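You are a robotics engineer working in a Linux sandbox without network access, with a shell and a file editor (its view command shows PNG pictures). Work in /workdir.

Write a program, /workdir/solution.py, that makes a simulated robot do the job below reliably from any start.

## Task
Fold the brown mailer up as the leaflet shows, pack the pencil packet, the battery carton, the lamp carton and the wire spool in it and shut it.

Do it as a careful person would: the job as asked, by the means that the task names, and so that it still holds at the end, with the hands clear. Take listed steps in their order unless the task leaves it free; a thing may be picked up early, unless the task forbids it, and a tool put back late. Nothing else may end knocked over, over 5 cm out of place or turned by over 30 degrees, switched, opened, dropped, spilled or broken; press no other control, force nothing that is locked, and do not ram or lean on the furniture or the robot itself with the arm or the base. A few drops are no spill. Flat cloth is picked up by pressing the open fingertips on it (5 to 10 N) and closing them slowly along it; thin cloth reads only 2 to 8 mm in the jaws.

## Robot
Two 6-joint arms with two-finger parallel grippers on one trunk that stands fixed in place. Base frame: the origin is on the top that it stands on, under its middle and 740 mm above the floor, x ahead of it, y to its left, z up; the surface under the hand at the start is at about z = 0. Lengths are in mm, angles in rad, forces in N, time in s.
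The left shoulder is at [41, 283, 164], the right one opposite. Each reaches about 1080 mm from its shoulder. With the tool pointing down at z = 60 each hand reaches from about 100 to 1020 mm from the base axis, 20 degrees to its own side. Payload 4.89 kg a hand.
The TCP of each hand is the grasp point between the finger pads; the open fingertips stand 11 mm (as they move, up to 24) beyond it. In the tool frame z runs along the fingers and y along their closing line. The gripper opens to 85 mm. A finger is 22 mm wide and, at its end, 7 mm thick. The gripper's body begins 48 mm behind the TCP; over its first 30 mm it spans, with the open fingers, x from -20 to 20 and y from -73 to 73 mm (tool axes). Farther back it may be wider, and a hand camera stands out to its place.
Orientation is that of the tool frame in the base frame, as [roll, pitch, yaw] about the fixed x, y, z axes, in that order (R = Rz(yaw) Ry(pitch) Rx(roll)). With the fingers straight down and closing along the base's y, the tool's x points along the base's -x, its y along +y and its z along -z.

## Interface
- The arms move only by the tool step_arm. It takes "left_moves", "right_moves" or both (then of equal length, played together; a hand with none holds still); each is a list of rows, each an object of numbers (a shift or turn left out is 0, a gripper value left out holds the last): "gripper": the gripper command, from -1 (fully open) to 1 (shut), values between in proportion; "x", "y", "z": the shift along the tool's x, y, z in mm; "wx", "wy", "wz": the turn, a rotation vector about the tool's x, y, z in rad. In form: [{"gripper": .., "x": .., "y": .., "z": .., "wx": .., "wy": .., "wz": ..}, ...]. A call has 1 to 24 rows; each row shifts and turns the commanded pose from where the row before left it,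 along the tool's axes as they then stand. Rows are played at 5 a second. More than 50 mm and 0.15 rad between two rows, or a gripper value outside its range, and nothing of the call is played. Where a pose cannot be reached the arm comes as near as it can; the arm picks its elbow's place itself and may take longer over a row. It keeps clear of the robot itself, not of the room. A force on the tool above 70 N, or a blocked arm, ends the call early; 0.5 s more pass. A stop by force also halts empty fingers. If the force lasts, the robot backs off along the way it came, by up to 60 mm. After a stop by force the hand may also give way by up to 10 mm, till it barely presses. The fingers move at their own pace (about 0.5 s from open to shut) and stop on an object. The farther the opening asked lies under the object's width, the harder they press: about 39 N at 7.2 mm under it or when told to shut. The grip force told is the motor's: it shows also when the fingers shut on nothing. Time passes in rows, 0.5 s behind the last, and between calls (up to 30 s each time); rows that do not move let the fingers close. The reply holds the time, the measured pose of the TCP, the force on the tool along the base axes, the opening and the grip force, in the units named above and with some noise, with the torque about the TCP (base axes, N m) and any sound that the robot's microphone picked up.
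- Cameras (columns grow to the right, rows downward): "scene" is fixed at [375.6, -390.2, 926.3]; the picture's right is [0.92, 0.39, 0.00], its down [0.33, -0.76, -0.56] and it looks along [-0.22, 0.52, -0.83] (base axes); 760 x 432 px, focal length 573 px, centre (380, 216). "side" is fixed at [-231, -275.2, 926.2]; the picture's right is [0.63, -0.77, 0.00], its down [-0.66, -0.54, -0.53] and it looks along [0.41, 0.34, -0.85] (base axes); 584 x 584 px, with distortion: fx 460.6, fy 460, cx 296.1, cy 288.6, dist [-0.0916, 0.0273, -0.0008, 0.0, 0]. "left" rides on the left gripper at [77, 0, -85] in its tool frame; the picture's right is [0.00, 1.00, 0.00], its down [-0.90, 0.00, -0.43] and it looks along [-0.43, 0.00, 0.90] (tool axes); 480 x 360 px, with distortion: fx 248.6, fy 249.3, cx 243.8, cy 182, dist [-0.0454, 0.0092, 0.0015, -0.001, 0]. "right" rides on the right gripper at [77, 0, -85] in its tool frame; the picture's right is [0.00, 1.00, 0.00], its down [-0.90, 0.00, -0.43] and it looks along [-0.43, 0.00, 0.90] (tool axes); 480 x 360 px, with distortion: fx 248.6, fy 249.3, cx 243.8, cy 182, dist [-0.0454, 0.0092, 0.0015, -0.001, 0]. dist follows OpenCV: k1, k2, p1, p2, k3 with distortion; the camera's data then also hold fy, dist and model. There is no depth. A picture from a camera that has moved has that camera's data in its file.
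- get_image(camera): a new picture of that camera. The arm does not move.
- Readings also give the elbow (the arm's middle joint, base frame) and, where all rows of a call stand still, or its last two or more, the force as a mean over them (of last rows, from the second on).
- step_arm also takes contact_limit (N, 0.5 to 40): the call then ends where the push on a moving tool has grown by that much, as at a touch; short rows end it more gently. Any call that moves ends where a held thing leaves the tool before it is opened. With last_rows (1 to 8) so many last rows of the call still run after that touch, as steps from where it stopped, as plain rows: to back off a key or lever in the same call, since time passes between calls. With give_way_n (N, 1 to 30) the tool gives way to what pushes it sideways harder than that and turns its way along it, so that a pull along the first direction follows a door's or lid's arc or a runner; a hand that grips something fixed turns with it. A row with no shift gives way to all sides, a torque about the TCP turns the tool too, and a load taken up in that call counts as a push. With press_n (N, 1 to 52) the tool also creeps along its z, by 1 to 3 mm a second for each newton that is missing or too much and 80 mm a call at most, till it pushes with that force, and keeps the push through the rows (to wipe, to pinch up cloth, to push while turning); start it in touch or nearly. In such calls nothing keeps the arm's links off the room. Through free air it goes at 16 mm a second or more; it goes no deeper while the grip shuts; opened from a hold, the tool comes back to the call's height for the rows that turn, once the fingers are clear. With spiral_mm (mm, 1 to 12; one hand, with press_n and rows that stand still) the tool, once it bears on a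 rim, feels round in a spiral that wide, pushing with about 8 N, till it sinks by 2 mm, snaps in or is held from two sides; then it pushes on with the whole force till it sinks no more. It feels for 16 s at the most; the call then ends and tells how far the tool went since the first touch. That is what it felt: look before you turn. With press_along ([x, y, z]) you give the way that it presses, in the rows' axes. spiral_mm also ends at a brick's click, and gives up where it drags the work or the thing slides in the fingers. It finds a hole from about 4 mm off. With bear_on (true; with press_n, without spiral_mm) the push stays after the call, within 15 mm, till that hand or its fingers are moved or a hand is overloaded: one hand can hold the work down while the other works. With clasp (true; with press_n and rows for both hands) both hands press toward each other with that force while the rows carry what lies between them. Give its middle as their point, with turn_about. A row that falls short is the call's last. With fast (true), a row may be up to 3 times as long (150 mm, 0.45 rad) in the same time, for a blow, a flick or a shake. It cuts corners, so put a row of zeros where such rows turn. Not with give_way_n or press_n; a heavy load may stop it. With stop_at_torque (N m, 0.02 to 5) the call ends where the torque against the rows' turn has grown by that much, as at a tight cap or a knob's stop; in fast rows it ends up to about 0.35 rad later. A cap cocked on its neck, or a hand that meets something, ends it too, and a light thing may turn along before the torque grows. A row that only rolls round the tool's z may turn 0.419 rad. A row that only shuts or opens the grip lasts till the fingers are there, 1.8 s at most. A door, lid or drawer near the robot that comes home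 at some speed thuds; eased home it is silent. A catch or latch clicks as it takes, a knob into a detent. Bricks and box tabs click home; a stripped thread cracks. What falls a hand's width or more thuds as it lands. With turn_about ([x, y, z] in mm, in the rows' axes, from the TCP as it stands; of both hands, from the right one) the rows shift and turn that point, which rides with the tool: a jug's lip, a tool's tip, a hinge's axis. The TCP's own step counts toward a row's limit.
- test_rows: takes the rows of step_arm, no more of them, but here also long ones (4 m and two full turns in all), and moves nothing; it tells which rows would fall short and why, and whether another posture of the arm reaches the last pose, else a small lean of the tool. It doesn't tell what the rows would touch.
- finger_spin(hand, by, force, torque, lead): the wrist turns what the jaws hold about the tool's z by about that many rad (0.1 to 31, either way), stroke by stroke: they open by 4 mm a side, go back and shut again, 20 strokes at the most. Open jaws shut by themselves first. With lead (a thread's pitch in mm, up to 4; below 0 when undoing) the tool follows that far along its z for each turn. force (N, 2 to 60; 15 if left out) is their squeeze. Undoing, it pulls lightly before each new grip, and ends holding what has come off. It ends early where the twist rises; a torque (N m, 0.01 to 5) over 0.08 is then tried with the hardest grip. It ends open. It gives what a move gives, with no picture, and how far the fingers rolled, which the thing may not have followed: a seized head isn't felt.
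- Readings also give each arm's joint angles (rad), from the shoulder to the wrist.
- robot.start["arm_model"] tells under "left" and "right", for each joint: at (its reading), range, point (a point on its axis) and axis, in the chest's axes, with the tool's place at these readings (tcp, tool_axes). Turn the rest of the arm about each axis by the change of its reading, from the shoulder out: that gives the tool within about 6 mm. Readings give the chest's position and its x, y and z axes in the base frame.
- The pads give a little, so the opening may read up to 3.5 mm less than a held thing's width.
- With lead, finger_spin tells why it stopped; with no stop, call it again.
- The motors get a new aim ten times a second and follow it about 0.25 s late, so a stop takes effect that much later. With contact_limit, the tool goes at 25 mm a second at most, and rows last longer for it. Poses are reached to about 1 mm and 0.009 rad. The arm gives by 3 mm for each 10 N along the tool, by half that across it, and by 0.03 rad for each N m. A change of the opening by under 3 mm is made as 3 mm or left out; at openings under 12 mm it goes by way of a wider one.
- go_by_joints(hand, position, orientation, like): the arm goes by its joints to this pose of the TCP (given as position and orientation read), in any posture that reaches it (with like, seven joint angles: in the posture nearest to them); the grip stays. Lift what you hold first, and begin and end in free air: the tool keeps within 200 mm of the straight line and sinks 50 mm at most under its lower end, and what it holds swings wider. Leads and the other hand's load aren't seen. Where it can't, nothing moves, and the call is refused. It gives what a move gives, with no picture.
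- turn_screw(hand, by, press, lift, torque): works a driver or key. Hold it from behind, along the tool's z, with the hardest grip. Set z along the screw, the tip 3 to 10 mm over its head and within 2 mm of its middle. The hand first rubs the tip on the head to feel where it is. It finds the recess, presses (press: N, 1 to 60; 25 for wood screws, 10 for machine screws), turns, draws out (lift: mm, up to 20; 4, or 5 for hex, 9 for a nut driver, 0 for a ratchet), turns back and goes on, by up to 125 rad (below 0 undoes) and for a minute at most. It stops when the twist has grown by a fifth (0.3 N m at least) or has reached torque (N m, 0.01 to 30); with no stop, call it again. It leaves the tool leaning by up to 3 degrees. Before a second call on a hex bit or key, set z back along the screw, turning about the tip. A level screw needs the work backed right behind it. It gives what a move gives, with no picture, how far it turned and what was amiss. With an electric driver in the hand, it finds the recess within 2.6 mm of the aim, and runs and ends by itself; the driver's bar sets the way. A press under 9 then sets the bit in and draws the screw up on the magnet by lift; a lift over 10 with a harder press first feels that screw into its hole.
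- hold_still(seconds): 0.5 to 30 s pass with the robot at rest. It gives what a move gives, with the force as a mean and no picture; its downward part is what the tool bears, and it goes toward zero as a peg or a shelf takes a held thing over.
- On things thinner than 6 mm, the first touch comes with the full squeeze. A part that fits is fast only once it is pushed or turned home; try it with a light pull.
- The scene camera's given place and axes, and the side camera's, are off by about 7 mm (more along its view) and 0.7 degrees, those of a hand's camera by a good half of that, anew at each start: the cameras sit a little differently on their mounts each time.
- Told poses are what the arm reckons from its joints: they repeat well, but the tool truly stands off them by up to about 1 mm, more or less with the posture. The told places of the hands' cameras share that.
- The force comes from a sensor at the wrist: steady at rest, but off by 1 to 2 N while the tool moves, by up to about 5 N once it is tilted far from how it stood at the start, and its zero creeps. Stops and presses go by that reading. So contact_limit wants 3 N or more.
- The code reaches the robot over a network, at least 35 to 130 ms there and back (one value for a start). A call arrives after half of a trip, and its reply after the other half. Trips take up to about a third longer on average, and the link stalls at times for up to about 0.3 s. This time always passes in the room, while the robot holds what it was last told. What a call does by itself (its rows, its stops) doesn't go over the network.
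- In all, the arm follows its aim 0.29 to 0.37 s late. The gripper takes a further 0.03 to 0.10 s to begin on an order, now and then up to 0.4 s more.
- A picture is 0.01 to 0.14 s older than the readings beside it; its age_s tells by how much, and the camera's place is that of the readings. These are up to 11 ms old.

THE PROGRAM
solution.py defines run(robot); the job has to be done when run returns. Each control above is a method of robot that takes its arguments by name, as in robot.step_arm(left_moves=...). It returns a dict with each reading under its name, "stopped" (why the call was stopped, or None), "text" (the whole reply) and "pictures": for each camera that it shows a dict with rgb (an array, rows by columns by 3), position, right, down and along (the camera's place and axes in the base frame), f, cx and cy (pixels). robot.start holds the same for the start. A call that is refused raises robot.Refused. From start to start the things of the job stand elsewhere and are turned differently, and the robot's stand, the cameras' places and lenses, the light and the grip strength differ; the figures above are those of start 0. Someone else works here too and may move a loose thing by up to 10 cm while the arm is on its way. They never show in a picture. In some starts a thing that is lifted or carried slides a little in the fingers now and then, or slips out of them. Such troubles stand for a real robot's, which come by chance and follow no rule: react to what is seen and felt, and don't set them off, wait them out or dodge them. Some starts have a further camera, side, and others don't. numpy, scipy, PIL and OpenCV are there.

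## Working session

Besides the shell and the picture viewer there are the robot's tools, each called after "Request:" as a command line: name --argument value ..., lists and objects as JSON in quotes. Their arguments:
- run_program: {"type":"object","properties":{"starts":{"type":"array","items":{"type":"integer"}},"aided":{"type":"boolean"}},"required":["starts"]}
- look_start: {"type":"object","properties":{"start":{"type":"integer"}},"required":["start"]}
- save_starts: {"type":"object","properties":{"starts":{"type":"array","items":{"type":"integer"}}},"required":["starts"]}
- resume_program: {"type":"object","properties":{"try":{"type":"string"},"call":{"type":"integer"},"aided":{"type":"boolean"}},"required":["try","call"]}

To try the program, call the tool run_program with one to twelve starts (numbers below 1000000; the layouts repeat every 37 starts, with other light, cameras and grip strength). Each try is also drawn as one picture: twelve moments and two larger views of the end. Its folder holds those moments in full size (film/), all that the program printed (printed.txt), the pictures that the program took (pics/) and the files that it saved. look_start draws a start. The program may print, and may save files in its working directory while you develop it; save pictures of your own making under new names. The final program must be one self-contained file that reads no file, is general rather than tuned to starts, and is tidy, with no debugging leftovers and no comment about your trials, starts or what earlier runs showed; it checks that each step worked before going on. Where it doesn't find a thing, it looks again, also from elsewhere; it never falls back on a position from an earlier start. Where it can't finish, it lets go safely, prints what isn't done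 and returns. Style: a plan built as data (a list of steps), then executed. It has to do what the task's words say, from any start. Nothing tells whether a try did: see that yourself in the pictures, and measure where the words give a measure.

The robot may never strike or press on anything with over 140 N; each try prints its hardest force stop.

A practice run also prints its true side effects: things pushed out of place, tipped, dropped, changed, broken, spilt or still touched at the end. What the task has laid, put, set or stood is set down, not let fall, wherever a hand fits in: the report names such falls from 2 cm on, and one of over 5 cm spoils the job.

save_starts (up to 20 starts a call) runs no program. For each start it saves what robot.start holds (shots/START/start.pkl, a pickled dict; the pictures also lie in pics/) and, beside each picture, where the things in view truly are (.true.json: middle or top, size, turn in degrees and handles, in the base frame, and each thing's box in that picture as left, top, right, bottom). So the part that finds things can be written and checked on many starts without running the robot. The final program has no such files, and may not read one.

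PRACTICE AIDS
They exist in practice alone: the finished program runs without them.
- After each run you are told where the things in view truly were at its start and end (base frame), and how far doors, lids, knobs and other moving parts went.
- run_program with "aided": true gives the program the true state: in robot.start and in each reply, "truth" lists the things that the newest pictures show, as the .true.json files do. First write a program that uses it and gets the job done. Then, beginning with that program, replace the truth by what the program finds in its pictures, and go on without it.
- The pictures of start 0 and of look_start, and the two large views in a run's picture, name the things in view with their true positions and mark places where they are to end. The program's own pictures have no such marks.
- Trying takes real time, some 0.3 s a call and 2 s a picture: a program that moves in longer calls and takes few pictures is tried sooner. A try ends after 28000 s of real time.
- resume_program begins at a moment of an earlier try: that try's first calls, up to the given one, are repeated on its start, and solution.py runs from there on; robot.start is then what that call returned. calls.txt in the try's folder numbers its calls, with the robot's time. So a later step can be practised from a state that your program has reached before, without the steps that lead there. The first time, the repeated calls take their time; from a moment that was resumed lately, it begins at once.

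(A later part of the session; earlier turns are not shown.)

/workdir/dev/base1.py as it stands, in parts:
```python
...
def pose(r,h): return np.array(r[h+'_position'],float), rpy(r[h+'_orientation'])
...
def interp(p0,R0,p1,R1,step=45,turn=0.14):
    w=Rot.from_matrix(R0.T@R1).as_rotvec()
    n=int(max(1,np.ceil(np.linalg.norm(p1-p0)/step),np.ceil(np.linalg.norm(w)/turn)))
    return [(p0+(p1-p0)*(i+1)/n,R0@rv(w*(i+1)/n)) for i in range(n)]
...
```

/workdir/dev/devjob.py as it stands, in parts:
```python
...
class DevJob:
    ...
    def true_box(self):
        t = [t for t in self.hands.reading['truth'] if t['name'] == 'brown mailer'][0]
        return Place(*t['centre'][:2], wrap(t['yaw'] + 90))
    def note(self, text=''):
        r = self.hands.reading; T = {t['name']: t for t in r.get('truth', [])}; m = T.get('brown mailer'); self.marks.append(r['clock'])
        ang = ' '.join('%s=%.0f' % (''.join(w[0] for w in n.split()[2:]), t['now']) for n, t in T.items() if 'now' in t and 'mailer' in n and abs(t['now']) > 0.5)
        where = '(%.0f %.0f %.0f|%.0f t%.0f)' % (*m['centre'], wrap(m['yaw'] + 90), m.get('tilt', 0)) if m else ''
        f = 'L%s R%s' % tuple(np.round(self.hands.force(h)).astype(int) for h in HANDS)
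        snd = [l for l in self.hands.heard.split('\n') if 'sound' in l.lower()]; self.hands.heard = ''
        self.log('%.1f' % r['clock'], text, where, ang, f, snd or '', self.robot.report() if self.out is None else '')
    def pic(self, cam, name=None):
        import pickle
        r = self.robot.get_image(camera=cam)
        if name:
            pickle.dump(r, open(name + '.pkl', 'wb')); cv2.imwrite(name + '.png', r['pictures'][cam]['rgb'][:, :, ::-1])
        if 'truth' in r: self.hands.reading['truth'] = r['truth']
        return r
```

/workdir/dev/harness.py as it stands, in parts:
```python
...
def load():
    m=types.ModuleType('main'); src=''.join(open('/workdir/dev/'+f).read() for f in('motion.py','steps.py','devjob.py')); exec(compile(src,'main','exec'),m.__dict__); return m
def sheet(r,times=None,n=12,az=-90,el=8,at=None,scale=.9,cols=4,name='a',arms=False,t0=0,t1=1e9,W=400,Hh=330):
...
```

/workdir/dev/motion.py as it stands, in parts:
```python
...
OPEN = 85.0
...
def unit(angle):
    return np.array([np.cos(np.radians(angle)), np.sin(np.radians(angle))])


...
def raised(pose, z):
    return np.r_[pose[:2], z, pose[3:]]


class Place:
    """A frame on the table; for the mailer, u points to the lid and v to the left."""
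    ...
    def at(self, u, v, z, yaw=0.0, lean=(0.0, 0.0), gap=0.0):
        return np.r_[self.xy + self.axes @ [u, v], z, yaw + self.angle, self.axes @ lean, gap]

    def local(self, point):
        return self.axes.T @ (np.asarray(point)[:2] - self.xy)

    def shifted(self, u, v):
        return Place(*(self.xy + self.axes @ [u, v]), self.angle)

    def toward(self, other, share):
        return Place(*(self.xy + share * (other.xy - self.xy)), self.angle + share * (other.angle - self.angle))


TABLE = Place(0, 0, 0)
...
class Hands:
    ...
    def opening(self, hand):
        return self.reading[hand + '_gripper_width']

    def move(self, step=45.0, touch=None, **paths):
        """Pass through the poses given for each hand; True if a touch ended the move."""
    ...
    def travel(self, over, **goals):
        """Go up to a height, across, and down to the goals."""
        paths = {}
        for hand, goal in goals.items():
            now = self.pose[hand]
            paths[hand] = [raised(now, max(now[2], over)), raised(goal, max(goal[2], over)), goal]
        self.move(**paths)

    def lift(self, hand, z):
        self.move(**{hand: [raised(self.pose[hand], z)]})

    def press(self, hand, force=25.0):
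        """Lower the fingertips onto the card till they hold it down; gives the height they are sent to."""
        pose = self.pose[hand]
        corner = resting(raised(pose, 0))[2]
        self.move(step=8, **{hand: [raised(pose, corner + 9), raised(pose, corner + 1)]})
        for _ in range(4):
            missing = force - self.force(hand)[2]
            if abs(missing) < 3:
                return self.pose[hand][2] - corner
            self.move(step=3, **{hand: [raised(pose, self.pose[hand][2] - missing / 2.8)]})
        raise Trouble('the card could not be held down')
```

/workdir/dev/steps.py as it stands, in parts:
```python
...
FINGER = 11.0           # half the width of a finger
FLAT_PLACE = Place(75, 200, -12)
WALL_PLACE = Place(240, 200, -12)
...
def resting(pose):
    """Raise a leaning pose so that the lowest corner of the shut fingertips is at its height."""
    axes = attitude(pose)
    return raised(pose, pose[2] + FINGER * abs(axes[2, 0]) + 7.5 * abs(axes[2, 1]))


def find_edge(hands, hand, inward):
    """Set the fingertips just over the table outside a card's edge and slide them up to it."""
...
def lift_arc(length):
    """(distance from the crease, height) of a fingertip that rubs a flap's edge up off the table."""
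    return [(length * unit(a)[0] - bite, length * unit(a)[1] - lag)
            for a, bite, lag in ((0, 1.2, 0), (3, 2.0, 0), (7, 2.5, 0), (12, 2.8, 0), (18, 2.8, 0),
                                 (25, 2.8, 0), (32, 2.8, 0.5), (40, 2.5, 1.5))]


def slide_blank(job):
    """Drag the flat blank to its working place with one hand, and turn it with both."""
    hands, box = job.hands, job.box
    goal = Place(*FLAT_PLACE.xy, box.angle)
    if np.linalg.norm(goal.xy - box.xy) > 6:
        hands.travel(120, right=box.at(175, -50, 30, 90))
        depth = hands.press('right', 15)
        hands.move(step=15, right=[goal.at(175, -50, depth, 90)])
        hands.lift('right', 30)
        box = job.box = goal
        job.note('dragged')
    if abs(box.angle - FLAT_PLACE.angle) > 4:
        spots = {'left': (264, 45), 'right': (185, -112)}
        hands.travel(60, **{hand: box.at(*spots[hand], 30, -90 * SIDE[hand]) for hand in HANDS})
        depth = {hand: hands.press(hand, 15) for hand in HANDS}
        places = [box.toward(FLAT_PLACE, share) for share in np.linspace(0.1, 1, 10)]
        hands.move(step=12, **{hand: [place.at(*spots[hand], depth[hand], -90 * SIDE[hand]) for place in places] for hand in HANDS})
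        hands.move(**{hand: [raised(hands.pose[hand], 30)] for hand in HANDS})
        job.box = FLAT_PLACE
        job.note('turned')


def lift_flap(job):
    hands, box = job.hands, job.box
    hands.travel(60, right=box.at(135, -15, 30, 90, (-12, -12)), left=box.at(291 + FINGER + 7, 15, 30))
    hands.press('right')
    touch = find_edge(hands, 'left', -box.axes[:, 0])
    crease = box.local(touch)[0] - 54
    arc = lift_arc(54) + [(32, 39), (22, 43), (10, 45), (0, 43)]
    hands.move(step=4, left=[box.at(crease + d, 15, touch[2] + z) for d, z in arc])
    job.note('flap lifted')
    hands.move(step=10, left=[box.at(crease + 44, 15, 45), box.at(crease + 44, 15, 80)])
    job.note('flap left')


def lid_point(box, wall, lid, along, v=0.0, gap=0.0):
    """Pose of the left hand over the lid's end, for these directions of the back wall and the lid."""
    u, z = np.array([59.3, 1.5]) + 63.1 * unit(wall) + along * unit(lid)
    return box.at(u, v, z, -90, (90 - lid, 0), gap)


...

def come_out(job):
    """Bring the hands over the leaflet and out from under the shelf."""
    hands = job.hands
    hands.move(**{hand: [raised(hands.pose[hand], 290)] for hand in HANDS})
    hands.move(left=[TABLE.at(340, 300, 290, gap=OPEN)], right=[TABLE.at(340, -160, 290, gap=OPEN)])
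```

```bash
cd /workdir; for r in 004_start2 008_start15; do echo == $r; sed -n '/^def run/,$p' runs/$r/solution.py | cut -c1-190; grep -E "^ *PIC|^[0-9.]+ [lr] p" runs/$r/log.txt | cut -c1-150 | tail -32; done
```

```text
== 004_start2
def run(robot):
    b=B(robot); X=Box(158,210,-8.8)
    b.path('left',[([540,160,340],D),([330,200,340],D)],grip=1)
    b.go('right',[330,-200,330],D,grip=1)
    RL=X.R@framex([0,-0.4,-1],[0,1,0])
    b.go('left',X.p(180,20,40)-RL[:,2]*24,RL)
    b.go('left',X.p(180,20,-5)-RL[:,2]*24,RL,contact_limit=4,step=3)
    b.r=robot.step_arm(left_moves=[{}]*5,press_n=20,bear_on=True); b.rep('left'); log(b.r['text'])
    # right hand: table touch
    RR=X.R@framex([0,0,-1],[0,-1,0])
    b.go('right',X.p(192,-160,60),RR)
    b.go('right',X.p(192,-160,15),RR,contact_limit=4,step=3); log(b.r['text'])
    for i in range(2): b.r=robot.step_arm(right_moves=[{}]*3); b.rep('right')
    for i in range(3): b.r=robot.step_arm(right_moves=[{'z':1.0},{},{}]); b.rep('right')
    for i in range(3): b.r=robot.step_arm(right_moves=[{}]*3); b.rep('right')
    for i in range(8):
        b.r=robot.step_arm(right_moves=[{'z':-1.0},{},{}]); b.rep('right')
        if abs(b.r['right_force'][2])<1: break
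    z=b.r['right_position'][2]
    b.go('right',X.p(192,-140,z),RR,contact_limit=4,step=2)
    p0,_=pose(b.r,'right')
    b.pic('right','a0')
    for i in range(2): b.r=robot.step_arm(right_moves=[{'x':-1.0},{},{}]); b.rep('right')
    for i in range(4): b.r=robot.step_arm(right_moves=[{'z':-2.0,'x':-0.2*i},{},{}]); b.rep('right'); b.pic('right',f'a{i+1}')
    for i in range(4): b.r=robot.step_arm(right_moves=[{'z':-3.0,'x':-2-i},{},{}]); b.rep('right'); b.pic('right',f'b{i+1}')
21.1 r p [323.2  22.7  24. ] err None None FL [-1.8  5.6 19.7] FR [ 0.6 -0.3  0.3] w 0.0  
22.5 r p [323.2  22.7  24. ] err None None FL [-2.   5.4 19.6] FR [ 0.2 -0.3  0.4] w 0.0  
23.9 r p [323.2  22.7  23.9] err None None FL [-1.9  5.7 19.4] FR [-0.1 -0.8  2.8] w 0.0  
25.3 r p [323.2  22.7  23.9] err None None FL [-2.   5.7 19.6] FR [-0.4 -1.6  5.8] w 0.0  
26.7 r p [323.2  22.7  23.9] err None None FL [-1.9  5.5 19.7] FR [-1.  -1.9  8.5] w 0.0  
28.1 r p [323.3  22.7  23.9] err None None FL [-1.7  5.5 19.4] FR [-1.1 -2.1  8.4] w 0.0  
29.4 r p [323.3  22.7  23.9] err None None FL [-1.8  5.7 19.6] FR [-1.1 -2.2  8.4] w 0.0  
30.8 r p [323.3  22.7  23.9] err None None FL [-1.8  5.5 19.4] FR [-1.3 -2.1  8.2] w 0.0  
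32.2 r p [323.3  22.7  23.9] err None None FL [-1.8  5.6 19.6] FR [-0.9 -1.6  5.7] w 0.0  
33.6 r p [323.3  22.7  23.9] err None None FL [-1.8  5.3 19.7] FR [-0.1 -0.8  3.1] w 0.0  
35.0 r p [323.3  22.7  23.9] err None None FL [-1.8  5.2 19.5] FR [ 0.4 -0.4  1.1] w 0.0  
36.4 r p [323.3  22.8  24.9] err None None FL [-1.7  5.3 19.4] FR [ 0.5 -0.1 -0.1] w 0.0  
38.3 r p [324.1  30.1  25.3] err [ -2.2 -12.2   0.4] [-0.1 -0.1  0.2] FL [-1.6  5.3 19.6] FR [ 0.5 -1.4 -0.4] w 0.0 stopped in row 7 (right hand): the
   PIC a0 ([158.0, 210.0, 2.0], -99.0, 0) {'lid': 0.0, 'rlw': 0.0, 'llw': 0.1, 'tf': 0.1, 'bw': -0.0, 'rbe': 0.0, 'lbe': 0.1, 'rwt': -0.0, 'row': -0.0
39.8 r p [324.2  30.2  25.4] err None None FL [-1.8  5.5 19.4] FR [-1.1 -4.7  0.9] w 0.0  
41.2 r p [324.2  30.2  25.4] err None None FL [-2.   5.1 19.6] FR [-0.8 -4.7  0.8] w 0.0  
42.6 r p [324.6  30.2  26.4] err None None FL [-1.7  5.4 19.5] FR [-0.6 -4.8 -0.3] w 0.0  
   PIC a1 ([158.0, 210.0, 2.0], -99.0, 0) {'lid': 0.0, 'rlw': 1.0, 'llw': 0.2, 'tf': 0.1, 'bw': -0.0, 'rbe': 0.0, 'lbe': 0.1, 'rwt': -0.0, 'row': -0.0
44.1 r p [324.4  30.4  28.3] err None None FL [-1.5  5.2 19.3] FR [ 0.1 -7.2 -0.3] w 0.0  
   PIC a2 ([158.0, 210.0, 2.0], -99.0, 0) {'lid': 0.0, 'rlw': 3.3, 'llw': 0.2, 'tf': 0.1, 'bw': -0.0, 'rbe': 0.0, 'lbe': 0.1, 'rwt': -0.0, 'row': -0.0
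45.6 r p [324.4  30.7  29.9] err None None FL [-1.8  5.5 19.5] FR [ 0.3 -7.4 -0.4] w 0.0  
   PIC a3 ([158.0, 210.0, 2.0], -99.0, 0) {'lid': 0.0, 'rlw': 4.7, 'llw': 0.2, 'tf': 0.1, 'bw': -0.0, 'rbe': 0.0, 'lbe': 0.1, 'rwt': -0.0, 'row': -0.0
47.0 r p [324.6  31.1  32. ] err None None FL [-1.9  5.5 19.5] FR [-0.9 -7.2  0.1] w 0.0  
   PIC a4 ([158.0, 210.0, 2.0], -99.0, 0) {'lid': 0.0, 'rlw': 7.0, 'llw': 0.2, 'tf': 0.1, 'bw': -0.0, 'rbe': 0.0, 'lbe': 0.1, 'rwt': -0.0, 'row': -0.0
48.5 r p [324.5  31.7  35.4] err None None FL [-1.6  5.5 19.3] FR [ -0.5 -11.9   0.4] w 0.0  
   PIC b1 ([158.0, 210.0, 2.0], -99.0, 0) {'lid': 0.0, 'rlw': 10.6, 'llw': 0.2, 'tf': 0.1, 'bw': -0.0, 'rbe': 0.0, 'lbe': 0.1, 'rwt': -0.0, 'row': -0.
50.0 r p [325.3  33.2  38. ] err None None FL [-3.7  9.  19.4] FR [ -1.  -16.6   1.9] w 0.0  
   PIC b2 ([158.0, 210.0, 2.0], -99.0, 0) {'lid': 0.0, 'rlw': 13.5, 'llw': 0.2, 'tf': 0.1, 'bw': -0.0, 'rbe': 0.0, 'lbe': 0.1, 'rwt': -0.0, 'row': -0.
51.5 r p [325.8  37.1  42.2] err None None FL [-1.3  9.5 18.3] FR [ -0.4 -16.5   2.9] w 0.0  
   PIC b3 ([159.0, 213.0, 2.0], -99.0, 0) {'lid': 0.0, 'rlw': 18.1, 'llw': 0.2, 'tf': 0.1, 'bw': -0.0, 'rbe': 0.1, 'lbe': 0.1, 'rwt': -0.0, 'row': 0.0
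53.0 r p [326.9  41.5  45.7] err None None FL [ 0.2  9.6 17.6] FR [ -1.4 -19.3   5.4] w 0.0  
   PIC b4 ([160.0, 216.0, 2.0], -99.0, 0) {'lid': 0.0, 'rlw': 22.4, 'llw': 0.2, 'tf': 0.1, 'bw': -0.0, 'rbe': 0.1, 'lbe': 0.1, 'row': 0.0, 'rwt': -0.0
== 008_start15
def run(robot):
    b=B(robot)
    b.go('left',[400,400,340],D)
    b.path('right',[([540,-200,340],D),([330,-100,330],D),([300,100,250],D)],grip=1)
    b.pic('right'); b.pic('side')
    m=b.T['brown mailer']; X=Box(*m['centre'][:2],m['yaw']+90)
    def tr():
        T={t['name']:t for t in b.r.get('truth',[])}; m=T.get('brown mailer'); log('    ',(m['centre'],m['yaw']) if m else None, b.r['right_ft_torque'])
    b.go('right',X.p(120,0,50),X.R@D)
    b.go('right',X.p(120,0,20),X.R@D,contact_limit=4,step=3)
    b.r=robot.step_arm(right_moves=[{}]*3,press_n=8); b.rep('right');tr()
    for i in range(4):
        b.r=robot.step_arm(right_moves=[{'x':-5}]*3,press_n=8); b.rep('right');tr()
    b.pic('side')
    for i in range(2):
        b.r=robot.step_arm(right_moves=[{'x':-5}]*3,press_n=20); b.rep('right');tr()
    b.pic('side')
    b.r=robot.step_arm(right_moves=[{'z':-30},{'gripper':-1},{}]); b.rep('right');tr()
    b.r=robot.step_arm(right_moves=[{'z':3}]*20,contact_limit=4); b.rep('right');tr()
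    for i in range(2):
        b.r=robot.step_arm(right_moves=[{'wz':-.05}]*3,press_n=8); b.rep('right');tr()
    b.pic('side')
    for i in range(2):
        b.r=robot.step_arm(right_moves=[{'y':-5}]*3,press_n=8); b.rep('right');tr()
    b.pic('side','side')
2.3 l p [400.  399.8 339.9] err [ 0.  -0.2 -0.1] [ 0.1 -0.2  0. ] FL [ 0.1  0.1 -0.3] FR [-0.6  0.1  0.2] w 85.3  
6.3 r p [299.7  99.8 250.2] err [-0.3 -0.2  0.2] [-0.1 -0.1  0. ] FL [ 0.   0.1 -0.4] FR [ 0.2 -0.7  0.4] w 0.0  
   PIC None ([50.0, 188.0, 2.0], -80.0, 0) {}
   PIC None ([50.0, 188.0, 2.0], -80.0, 0) {}
8.3 r p [197.  185.3  93.4] err [ 28.8 -23.5  43.4] [ 0.  -0.2 -2.2] FL [ 0.2  0.2 -0.4] FR [ 0.  -0.4  0.2] w 0.0  
11.1 r p [197.  185.4  63.8] err [ 28.8 -23.4  43.8] [ 0.1 -0.2 -2.2] FL [ 0.1  0.2 -0.4] FR [0.3 0.3 0.2] w 0.0  
12.5 r p [197.2 185.7  55. ] err None None FL [-0.1  0.3 -0.3] FR [-0.4 -0.5 -0.2] w 0.0  
13.9 r p [211.8 187.   45.5] err None None FL [ 0.1  0.4 -0.3] FR [-0.6 -0.6  0.4] w 0.0  
15.3 r p [227.2 190.1  35.4] err None None FL [ 0.2  0.2 -0.3] FR [ 0.  -0.3  0.3] w 0.0  
16.7 r p [241.  192.1  26.9] err None None FL [ 0.   0.2 -0.5] FR [-1.3  0.6  1.7] w 0.0  
18.0 r p [255.9 194.2  26.8] err None None FL [ 0.   0.2 -0.3] FR [-2.9 -0.6  6.6] w 0.0  
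   PIC None ([60.0, 190.0, 2.0], -80.0, 0) {}
19.6 r p [270.  197.   26.5] err None None FL [ 0.   0.1 -0.4] FR [-7.5 -1.1 17.4] w 0.0  
20.9 r p [284.1 198.9  26.5] err None None FL [-0.1  0.3 -0.3] FR [-8.7 -1.7 20.7] w 0.0  
   PIC None ([88.0, 194.0, 2.0], -80.0, 0) {}
23.1 r p [286.5 197.7  47.6] err None None FL [ 0.2  0.3 -0.4] FR [-0.2 -0.1 -1. ] w 84.7  
26.4 r p [286.3 198.1  13.8] err None None FL [ 0.1  0.3 -0.3] FR [-0.2 -0.6  1.8] w 85.3 stopped in row 13 (right hand): the force on the tool change
27.8 r p [286.7 198.5  13.6] err None None FL [ 0.2  0.2 -0.5] FR [-0.6 -0.6  6.6] w 85.5  
29.2 r p [286.6 198.2  13.4] err None None FL [ 0.   0.1 -0.3] FR [-0.8 -0.3  7.5] w 85.5  
   PIC None ([89.0, 193.0, 2.0], -80.0, 0) {}
30.7 r p [292.9 186.1  12.9] err None None FL [ 0.   0.3 -0.3] FR [-2.3  3.3  8.2] w 86.4  
32.1 r p [298.5 172.7  12.8] err None None FL [ 0.   0.  -0.4] FR [-2.7  3.8  8. ] w 86.4  
   PIC side ([98.0, 176.0, 2.0], -81.0, 0) {}
```

```bash
cd /workdir/dev; python3 - <<'E'
s=open('steps.py').read()
a=s.index('def slide_blank'); b=s.index('def come_out')
s=s[:a]+'''def slide_blank(job):
    """Draw the flat blank away from the leaflet till a finger has room at the end of its tuck flap."""
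    hands, box = job.hands, job.box
    excess = box.at(309, 0, 0)[0] - 380
    if excess > 0:
        start = box.at(178, -30, 20, 90)
        hands.travel(120, right=start)
        start[2] = hands.press('right', 12)
        hands.move(step=15, right=[start - np.r_[(excess + 10) / 0.72, np.zeros(6)]])
        hands.lift('right', 30)
        job.note('dragged')


def lift_flap(job):
    hands, box = job.hands, job.box
    v = np.clip(-20 - 1.2 * box.angle, -40, 30)
    hands.travel(60, right=box.at(137, v - 12, 30, 90, (-12, -12)), left=box.at(291 + FINGER + 7, v, 30))
    hands.press('right')
    touch = find_edge(hands, 'left', -box.axes[:, 0])
    crease = box.local(touch)[0] - 54
    job.box = box.shifted(crease - FINGER - 237, 0)
    arc = lift_arc(54) + [(32, 39), (22, 43), (10, 45), (0, 43)]
    hands.move(step=4, left=[box.at(crease + d, v, touch[2] + z) for d, z in arc])
    job.note('flap lifted')
    hands.move(step=10, left=[box.at(crease + 44, v, 45), box.at(crease + 44, v, 80)])
    job.note('flap left')
    hands.move(right=[raised(hands.pose['right'], 30), box.at(60, -110, 60, 90)])


def lid_point(box, wall, lid, along, v=0.0, gap=0.0):
    """Pose of the left hand over the lid's end, for these directions of the back wall and the lid."""
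    u, z = np.array([59.3, 1.5]) + 63.1 * unit(wall) + along * unit(lid)
    return box.at(u, v, z, -90, (90 - lid, 0), gap)


def raise_back_wall(job):
    hands, box = job.hands, job.box
    v = 35
    hands.travel(80, left=box.at(257, v, 22, -90, gap=60))
    hands.move(step=4, left=[box.at(237, v, 24, -90, gap=20), box.at(237, v, 24, -90), box.at(237, v, 24, -90)])
    job.note('flap gripped %.1f' % hands.opening('left'))
    hands.move(step=15, left=[box.toward(FLAT_PLACE, share).at(237, v, 25, -90) for share in np.linspace(0.2, 1, 5)])
    box = job.box = FLAT_PLACE
    job.note('placed')
    hands.travel(45, right=resting(box.at(-38, -35, 25, 90, (25, 0))))
    depth = hands.press('right', 14)
    left, right = [], []
    for angle in np.arange(10, 91, 10):
        place = box.toward(WALL_PLACE, np.interp(angle, [10, 50], [0, 1]))
        corner = np.array([59.3, 1.5]) + 177 * unit(angle)
        left.append(place.at(corner[0], v, corner[1] + 22.5, -90))
        right.append(resting(place.at(-38, -35, depth, 90, (np.interp(angle, [20, 50, 90], [25, 0, -10]), 0))))
    for k in range(9):
        hands.move(step=12, left=left[k:k + 1], right=right[k:k + 1]); job.note('')
    box = job.box = WALL_PLACE
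    hands.move(step=6, left=[lid_point(box, 90, 90, 136, v, 18), lid_point(box, 90, 90, 136, v, 18), lid_point(box, 90, 90, 101, v, 18)],)
    job.note('slid down')
    hands.move(left=[lid_point(box, 90, 90, 101, v)] * 2, right=[resting(box.at(-38, -35, depth, 90, (-22, 0)))] * 2)
    job.note('lid gripped %.1f' % hands.opening('left'))
    for wall in (105, 120, 135, 150, 160, 167):
        hands.move(step=6, left=[lid_point(box, wall - 7, 90, 101, v), lid_point(box, wall, 90, 101, v)]); job.note('')
    hands.move(step=8, left=[lid_point(box, wall, lid, 101, v) for wall, lid in ((155, 88), (140, 85), (125, 80), (110, 75), (92, 68))])
    job.note('back')
    hands.move(left=[lid_point(box, 92, 68, 101, v, 40), lid_point(box, 92, 68, 101, v, 60), lid_point(box, 92, 68, 190, v, 60)])
    job.note('let go')


'''+s[b:]
s=s.replace('FLAT_PLACE = Place(75, 200, -12)','FLAT_PLACE = Place(115, 200, -12)')
open('steps.py','w').write(s)
s=open('motion.py').read()
s=s.replace('force=25.0','force=20.0')
open('motion.py','w').write(s)
E
./mk <<'E'
come_out(job); hands.move(right=[TABLE.at(260, 60, 330, gap=OPEN)])
job.pic('right'); job.pic('side'); job.box = job.true_box(); job.note('start')
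slide_blank(job); job.box = job.true_box()
lift_flap(job); raise_back_wall(job); job.pic('side', 'a')
E
```

```text
(no output)
```

Request:
run_program --starts '[2]' --aided true

```text
start 2: the program ran to its end; ended at 88 s after 51 calls; force stops 0; side effects: kit box is still touched; picture: runs/015_start2/film.png
truly, at the start (base frame, mm): brown mailer middle [158.0, 210.0, 2.0], turned -99.0 degrees; pencil packet middle [211.0, -168.0, 13.0], turned -87.0 degrees; brown mailer inside top [162.0, 209.0, 3.0], turned -99.0 degrees; battery carton middle [149.0, -156.0, 14.0], turned -95.0 degrees; lamp carton middle [86.0, -178.0, 13.0], turned -84.0 degrees; wire spool middle [21.0, -159.0, 14.0], turned -90.0 degrees; mailer leaflet middle [551.0, 135.0, 133.0], turned -109.0 degrees; brown mailer tuck flap middle [420.0, 169.0, 2.0], turned to -0.0 degrees (shut 90.0, open 0.0); brown mailer lid middle [335.0, 182.0, 2.0], turned to -0.0 degrees (shut 90.0, open 0.0); brown mailer left lid wing middle [353.0, 291.0, 2.0], turned to 0.0 degrees (shut 90.0, open 0.0); brown mailer right lid wing middle [319.0, 73.0, 2.0], turned to 0.0 degrees (shut 90.0, open 0.0); calculator middle [620.0, -475.0, 10.0], turned -102.0 degrees; brown mailer back wall middle [248.0, 196.0, 2.0], turned to -0.0 degrees (shut 90.0, open 0.0); brown mailer left back ear middle [265.0, 316.0, 2.0], turned to 0.0 degrees (shut 90.0, open 0.0); brown mailer right back ear middle [227.0, 76.0, 2.0], turned to 0.0 degrees (shut 90.0, open 0.0); orange t-shirt middle [359.0, -441.0, 39.0], its own corners (two of the hem, then the upper outer ends) [[419.0, -417.0, 5.0], [368.0, -464.0, 5.0], [251.0, -430.0, 5.0], [334.0, -402.0, 5.0]], the middle of its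 top edge [343.0, -419.0, 80.0], 17% lying open
truly, at the end (base frame, mm): brown mailer middle [149.0, 228.0, 2.0], turned -100.0 degrees; pencil packet middle [211.0, -168.0, 13.0], turned -87.0 degrees; brown mailer inside top [153.0, 227.0, 3.0], turned -100.0 degrees; battery carton middle [149.0, -156.0, 14.0], turned -95.0 degrees; lamp carton middle [86.0, -178.0, 13.0], turned -84.0 degrees; wire spool middle [21.0, -159.0, 14.0], turned -90.0 degrees; brown mailer back wall middle [239.0, 212.0, 2.0], turned to 0.0 degrees (shut 90.0, open 0.0); brown mailer right back ear middle [216.0, 93.0, 2.0], turned to 0.3 degrees (shut 90.0, open 0.0); brown mailer right outer wall middle [126.0, 100.0, 2.0], turned to 0.1 degrees (shut 90.0, open 0.0); brown mailer right wall top middle [120.0, 65.0, 2.0], turned to 0.0 degrees (shut 90.0, open 0.0); brown mailer lid middle [326.0, 196.0, 2.0], turned to -0.0 degrees (shut 90.0, open 0.0); brown mailer front wall middle [60.0, 244.0, 2.0], turned to 0.2 degrees (shut 90.0, open 0.0); brown mailer right lid wing middle [307.0, 87.0, 2.0], turned to 0.3 degrees (shut 90.0, open 0.0); brown mailer right front ear middle [40.0, 124.0, 2.0], turned to 0.0 degrees (shut 90.0, open 0.0); brown mailer right inner wall middle [114.0, 32.0, 2.0], turned to 0.0 degrees (shut 90.0, open 0.0); brown mailer left back ear middle [258.0, 331.0, 2.0], turned to 0.4 degrees (shut 90.0, open 0.0)
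truly, parts that move: brown mailer tuck flap turns from 90 (shut) to 0 (open) degrees: -0 at the start, -0 to 9.3 on the way, 9.3 at the end; brown mailer lid turns from 90 (shut) to 0 (open) degrees: -0 at the start, -0 to 0.1 on the way, -0 at the end; brown mailer left lid wing turns from 90 (shut) to 0 (open) degrees: 0 at the start, 0 to 0.3 on the way, 0.3 at the end; brown mailer right lid wing turns from 90 (shut) to 0 (open) degrees: 0 at the start, 0 to 0.3 on the way, 0.3 at the end; brown mailer back wall turns from 90 (shut) to 0 (open) degrees: -0 at the start, -0.1 to 0.1 on the way, 0 at the end; brown mailer left back ear turns from 90 (shut) to 0 (open) degrees: 0 at the start, 0 to 0.4 on the way, 0.4 at the end; brown mailer right back ear turns from 90 (shut) to 0 (open) degrees: 0 at the start, 0 to 0.3 on the way, 0.3 at the end; brown mailer left outer wall turns from 90 (shut) to 0 (open) degrees: -0 at the start, -0 to -0 on the way, -0 at the end
```

```bash
cd /workdir; dev/L
```

```text
5.4 start (158 210 2|-9 t0)  L[0 0 0] R[1 0 0]  
15.5 dragged (69 222 2|-13 t0)  L[0 0 0] R[0 0 0]  
38.0 flap lifted (68 222 2|-13 t0) tf=9 L[0 1 0] R[-2 -3 21]  
40.5 flap left (68 222 2|-13 t0) tf=9 L[-1  0  0] R[-1 -3 21]  
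49.1 flap gripped 0.0 (68 221 2|-13 t0) tf=9 L[0 0 0] R[0 0 0]  
50.9 placed (68 221 2|-13 t0) tf=9 L[-1  1  0] R[0 0 0]  
57.8  (68 221 2|-13 t0) tf=9 L[0 0 0] R[-2 -4 13]  
59.4  (87 223 2|-13 t0) tf=9 L[0 1 0] R[-7 -2 16]  
60.8  (109 224 2|-12 t0) tf=9 L[0 0 0] R[-7 -2 15]  
62.2  (128 226 2|-11 t0) tf=9 L[0 0 0] R[-7 -3 17]  
63.6  (147 228 2|-10 t0)  L[0 1 0] R[-7 -3 20]  
65.0  (148 228 2|-10 t0)  L[0 1 0] R[-7 -1 18]  
66.4  (148 228 2|-10 t0)  L[0 0 0] R[-5 -4 17]  
67.7  (148 228 2|-10 t0)  L[0 1 0] R[-5 -3 17]  
69.1  (148 228 2|-10 t0)  L[0 1 0] R[-4 -2 18]  
71.7 slid down (148 228 2|-10 t0)  L[0 0 0] R[-5 -1 17]  
73.1 lid gripped 0.0 (149 228 2|-10 t0)  L[0 0 1] R[ 0 -1 12]  
74.7  (149 228 2|-10 t0)  L[0 1 0] R[ 0 -1 12]  
76.3  (149 228 2|-10 t0)  L[0 0 0] R[ 0 -1 12]  
77.9  (149 228 2|-10 t0)  L[0 0 0] R[ 0 -1 12]  
79.5  (149 228 2|-10 t0)  L[0 1 1] R[ 0 -1 12]  
80.8  (149 228 2|-10 t0)  L[0 1 1] R[ 0 -1 12]  
82.2  (149 228 2|-10 t0)  L[0 1 1] R[ 0 -1 12]  
86.0 back (149 228 2|-10 t0)  L[-2  2  1] R[ 0  0 12]  
87.6 let go (149 228 2|-10 t0)  L[-2  2  0] R[ 0 -1 12]  
```

```bash
cd /workdir/dev; sed -n '/^def run/,$p' ../runs/007_start2/solution.py | head -32 | cut -c1-200; ./mk <<'E'
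come_out(job); hands.move(right=[TABLE.at(260, 60, 330, gap=OPEN)])
job.pic('right'); job.pic('side'); job.box = job.true_box(); job.note('start')
slide_blank(job); box = job.box = job.true_box()
v=-5
hands.travel(60, right=box.at(137, v - 12, 30, 90, (-12, -12)), left=box.at(291 + FINGER + 7, v, 30))
hands.press('right'); job.verbose=20
touch = find_edge(hands, 'left', -box.axes[:, 0])
crease = box.local(touch)[0] - 54
for d,z in lift_arc(54): hands.move(step=4, left=[box.at(crease + d, v, touch[2] + z)])
job.pic('left','a')
E
```

```text
def run(robot):
    b=B(robot); X=Box(158,210,-8.8)
    b.path('left',[([540,160,340],D),([330,200,340],D)],grip=1)
    b.go('right',[330,-200,330],D,grip=1)
    def tip(v,z,al=90):
        al=np.radians(al); zz=np.array([0,np.cos(al),-np.sin(al)]); R=framex(zz,[0,-1,-0.01])
        return X.p(*(np.array([190,v,z])-24*zz+11*R[:,0])),X.R@R
    def arc(a,r,al): a=np.radians(a); return tip(-87-r*np.cos(a)-1.5*np.sin(a),1.5+r*np.sin(a)-1.5*np.cos(a),al)
    RL=X.R@framex([0,-0.5,-1],[0,1,0])
    b.go('left',X.p(180,70,30)-RL[:,2]*24,RL)
    b.go('left',X.p(180,70,0)-RL[:,2]*24,RL,contact_limit=4,step=3)
    b.r=robot.step_arm(left_moves=[{}]*5,press_n=25,bear_on=True); b.rep('left')
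    b.go('right',*tip(-148,30))
    b.go('right',*tip(-148,0.5))
    b.go('right',*tip(-130,0.5),contact_limit=4,step=2)
    p0,_=pose(b.r,'right'); v0=(X.R.T@(p0-X.o))[1]+11; log('v0',v0)
    r=-87-v0-3
    b.path('right',[tip(-87-r*np.cos(a),1+r*np.sin(a)) for a in np.radians(np.arange(0,56,5))]); b.pic('right')
    b.path('right',[tip(-130,55),tip(-155,55),tip(-155,20,45)]); b.pic('right','a')
    for a in (60,75,90,105,120,135,150,165):
        W=[tip(-150,18,45),tip(-125,18,45)]+[arc(x,42,max(45,min(90,x-10))) for x in np.arange(30,a+1,7.5)]
        b.path('right',W,step=12); b.r=robot.hold_still(seconds=0.5); b.rep('right'); b.pic('right',f'f{a}')
        b.path('right',W[::-1],step=15); b.pic('right')
        if a in (90,120): b.r=robot.hold_still(seconds=20); b.pic('right')
    b.r=robot.hold_still(seconds=10); b.pic('right')
    b.r=robot.hold_still(seconds=30); b.pic('right')
```

Request:
run_program --starts '[2]' --aided true

```text
start 2: the program ran to its end; ended at 40 s after 29 calls; force stops 0; side effects: kit box lid is still touched; picture: runs/016_start2/film.png
truly, at the start (base frame, mm): brown mailer middle [158.0, 210.0, 2.0], turned -99.0 degrees; pencil packet middle [211.0, -168.0, 13.0], turned -87.0 degrees; brown mailer inside top [162.0, 209.0, 3.0], turned -99.0 degrees; battery carton middle [149.0, -156.0, 14.0], turned -95.0 degrees; lamp carton middle [86.0, -178.0, 13.0], turned -84.0 degrees; wire spool middle [21.0, -159.0, 14.0], turned -90.0 degrees; mailer leaflet middle [551.0, 135.0, 133.0], turned -109.0 degrees; brown mailer tuck flap middle [420.0, 169.0, 2.0], turned to -0.0 degrees (shut 90.0, open 0.0); brown mailer lid middle [335.0, 182.0, 2.0], turned to -0.0 degrees (shut 90.0, open 0.0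); brown mailer left lid wing middle [353.0, 291.0, 2.0], turned to 0.0 degrees (shut 90.0, open 0.0); brown mailer right lid wing middle [319.0, 73.0, 2.0], turned to 0.0 degrees (shut 90.0, open 0.0); calculator middle [620.0, -475.0, 10.0], turned -102.0 degrees; brown mailer back wall middle [248.0, 196.0, 2.0], turned to -0.0 degrees (shut 90.0, open 0.0); brown mailer left back ear middle [265.0, 316.0, 2.0], turned to 0.0 degrees (shut 90.0, open 0.0); brown mailer right back ear middle [227.0, 76.0, 2.0], turned to 0.0 degrees (shut 90.0, open 0.0); orange t-shirt middle [359.0, -441.0, 39.0], its own corners (two of the hem, then the upper outer ends) [[419.0, -417.0, 5.0], [368.0, -464.0, 5.0], [251.0, -430.0, 5.0], [334.0, -402.0, 5.0]], the middle of its top edge [343.0, -419.0, 80.0], 17% lying open
truly, at the end (base frame, mm): brown mailer middle [67.0, 222.0, 2.0], turned -103.0 degrees; pencil packet middle [211.0, -168.0, 13.0], turned -87.0 degrees; brown mailer inside top [71.0, 221.0, 3.0], turned -103.0 degrees; battery carton middle [149.0, -156.0, 14.0], turned -95.0 degrees; lamp carton middle [86.0, -178.0, 13.0], turned -84.0 degrees; wire spool middle [21.0, -159.0, 14.0], turned -90.0 degrees; brown mailer back wall middle [155.0, 202.0, 2.0], turned to -0.1 degrees (shut 90.0, open 0.0); brown mailer lid middle [242.0, 182.0, 1.0], turned to 0.1 degrees (shut 90.0, open 0.0); brown mailer tuck flap middle [325.0, 163.0, 5.0], turned to 6.2 degrees (shut 90.0, open 0.0); brown mailer right lid wing middle [218.0, 74.0, 2.0], turned to 0.4 degrees (shut 90.0, open 0.0); brown mailer right back ear middle [127.0, 84.0, 2.0], turned to 0.4 degrees (shut 90.0, open 0.0); brown mailer left lid wing middle [267.0, 290.0, 2.0], turned to 0.3 degrees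 (shut 90.0, open 0.0); brown mailer left back ear middle [181.0, 320.0, 2.0], turned to 0.1 degrees (shut 90.0, open 0.0); brown mailer right outer wall middle [38.0, 95.0, 2.0], turned to 0.0 degrees (shut 90.0, open 0.0); mailer leaflet middle [551.0, 135.0, 133.0], turned -109.0 degrees; brown mailer right wall top middle [31.0, 61.0, 2.0], turned to 0.0 degrees (shut 90.0, open 0.0)
truly, parts that move: brown mailer tuck flap turns from 90 (shut) to 0 (open) degrees: -0 at the start, -0 to 15.5 on the way, 6.2 at the end; brown mailer lid turns from 90 (shut) to 0 (open) degrees: -0 at the start, -0 to 3.1 on the way, 0.1 at the end; brown mailer left lid wing turns from 90 (shut) to 0 (open) degrees: 0 at the start, 0 to 0.3 on the way, 0.3 at the end; brown mailer right lid wing turns from 90 (shut) to 0 (open) degrees: 0 at the start, 0 to 0.4 on the way, 0.4 at the end; brown mailer back wall turns from 90 (shut) to 0 (open) degrees: -0 at the start, -0.1 to -0 on the way, -0.1 at the end; brown mailer left back ear turns from 90 (shut) to 0 (open) degrees: 0 at the start, 0 to 0.1 on the way, 0.1 at the end; brown mailer right back ear turns from 90 (shut) to 0 (open) degrees: 0 at the start, 0 to 0.4 on the way, 0.4 at the end; brown mailer left outer wall turns from 90 (shut) to 0 (open) degrees: -0 at the start, -0 to -0 on the way, -0 at the end
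```

```bash
cd /workdir; dev/L
```

```text
5.4 start (158 210 2|-9 t0)  L[1 0 0] R[0 0 0]  
15.7 dragged (68 222 2|-13 t0)  L[0 0 0] R[0 0 0]  
23.9    l[368.  147.6   5. ][ 0.2 -0.2  0.5] w0.0 r[197.7 174.6  -3.5][0.1 0.6 8.3] w0.0  (68 222 2|-13 t0)  L[-1  0  0] R[ 0 -5 20]  
26.9    r[197.7 174.6  -3.5][0.3 0.7 8.3] w0.0  (68 222 2|-13 t0)  L[-1  1  1] R[ 0 -6 22]  
26.9    l[368.1 147.2  -0. ][-0.1  0.   0. ] w0.0 r[197.7 174.6  -3.5][0.3 0.7 8.3] w0.0  (68 222 2|-13 t0)  L[-1  1  1] R[ 0 -6 22]  
27.9    l[368.  147.6   1. ][-0.5  0.7  0.2] w0.0 r[197.7 174.6  -3.5][0.3 0.7 8.3] w0.0  (68 222 2|-13 t0)  L[0 1 0] R[ 0 -5 22]  
31.0    r[197.7 174.6  -3.5][0.  1.  8.5] w0.0  (67 222 2|-13 t0) tf=1 L[0 0 0] R[-1 -3 21]  
31.0    l[363.2 149.    1.5][ 0.2 -0.1  0.1] w0.0 r[197.7 174.6  -3.5][0.  1.  8.5] w0.0  (67 222 2|-13 t0) tf=1 L[0 0 0] R[-1 -3 21]  
32.0    l[362.  149.    1.5][ 1.  -0.5 -0.3] w0.0 r[197.7 174.6  -3.5][0.  1.  8.4] w0.0  (67 222 2|-13 t0) tf=1 L[ 4 -1  0] R[-1 -2 21]  
33.0    l[361.1 149.2   4.3][ 1.8 -0.4 -0.7] w0.0 r[197.7 174.6  -3.5][0.  1.  8.4] w0.0  (67 222 2|-13 t0) tf=3 L[ 5  0 -1] R[-1 -2 21]  
34.0    l[360.3 149.4   8.1][ 2.2 -0.8 -0.1] w0.0 r[197.7 174.6  -3.5][0.  1.  8.5] w0.0  (67 222 2|-13 t0) tf=7 L[ 7 -1 -2] R[-1 -3 22]  
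35.2    l[359.3 149.6  12.7][ 2.8 -0.4 -0.4] w0.0 r[197.7 174.6  -3.5][-0.1  1.   8.7] w0.0  (67 222 2|-13 t0) tf=9 l=1 L[ 8 -1 -2] R[-2 -2 22]  
36.4    l[357.8 150.   18.2][ 3.4 -0.9 -0.1] w0.0 r[197.7 174.6  -3.5][-0.2  1.1  8.9] w0.0  (67 222 2|-13 t0) tf=11 l=2 L[ 8 -1 -2] R[-2 -3 24]  
37.6    l[355.5 150.5  24.3][ 4.4 -0.6  0.1] w0.0 r[197.7 174.6  -3.5][-0.6  1.   8.9] w0.0  (67 222 2|-13 t0) tf=16 l=3 L[12 -1 -2] R[-2 -3 24]  
38.8    l[352.4 151.2  29.6][ 0.1 -0.1 -0.5] w0.0 r[197.7 174.6  -3.5][-0.4  1.   8.3] w0.0  (67 222 2|-13 t0) tf=6 L[0 1 0] R[-2 -3 23]  
40.0    l[348.4 152.1  34.7][ 0.3  0.2 -0.5] w0.0 r[197.7 174.6  -3.5][-0.4  1.   8.3] w0.0  (67 222 2|-13 t0) tf=6 L[0 1 0] R[-2 -2 23]  
```

```bash
cd /workdir; ls; ls runs | tail; wc -l dev/*.py
```

```text
dev
pics
runs
shots
solution.py
start0
tmp
007_start2
008_start15
009_start2
010_start2
011_start2
012_start2
013_start2
014_start2
015_start2
016_start2
   31 dev/base0.py
   57 dev/base1.py
   12 dev/cam.py
   34 dev/devjob.py
   18 dev/harness.py
   38 dev/kin.py
  243 dev/localsim.py
  173 dev/motion.py
   24 dev/reach.py
  120 dev/steps.py
    9 dev/t0.py
    7 dev/t1.py
  766 total
```

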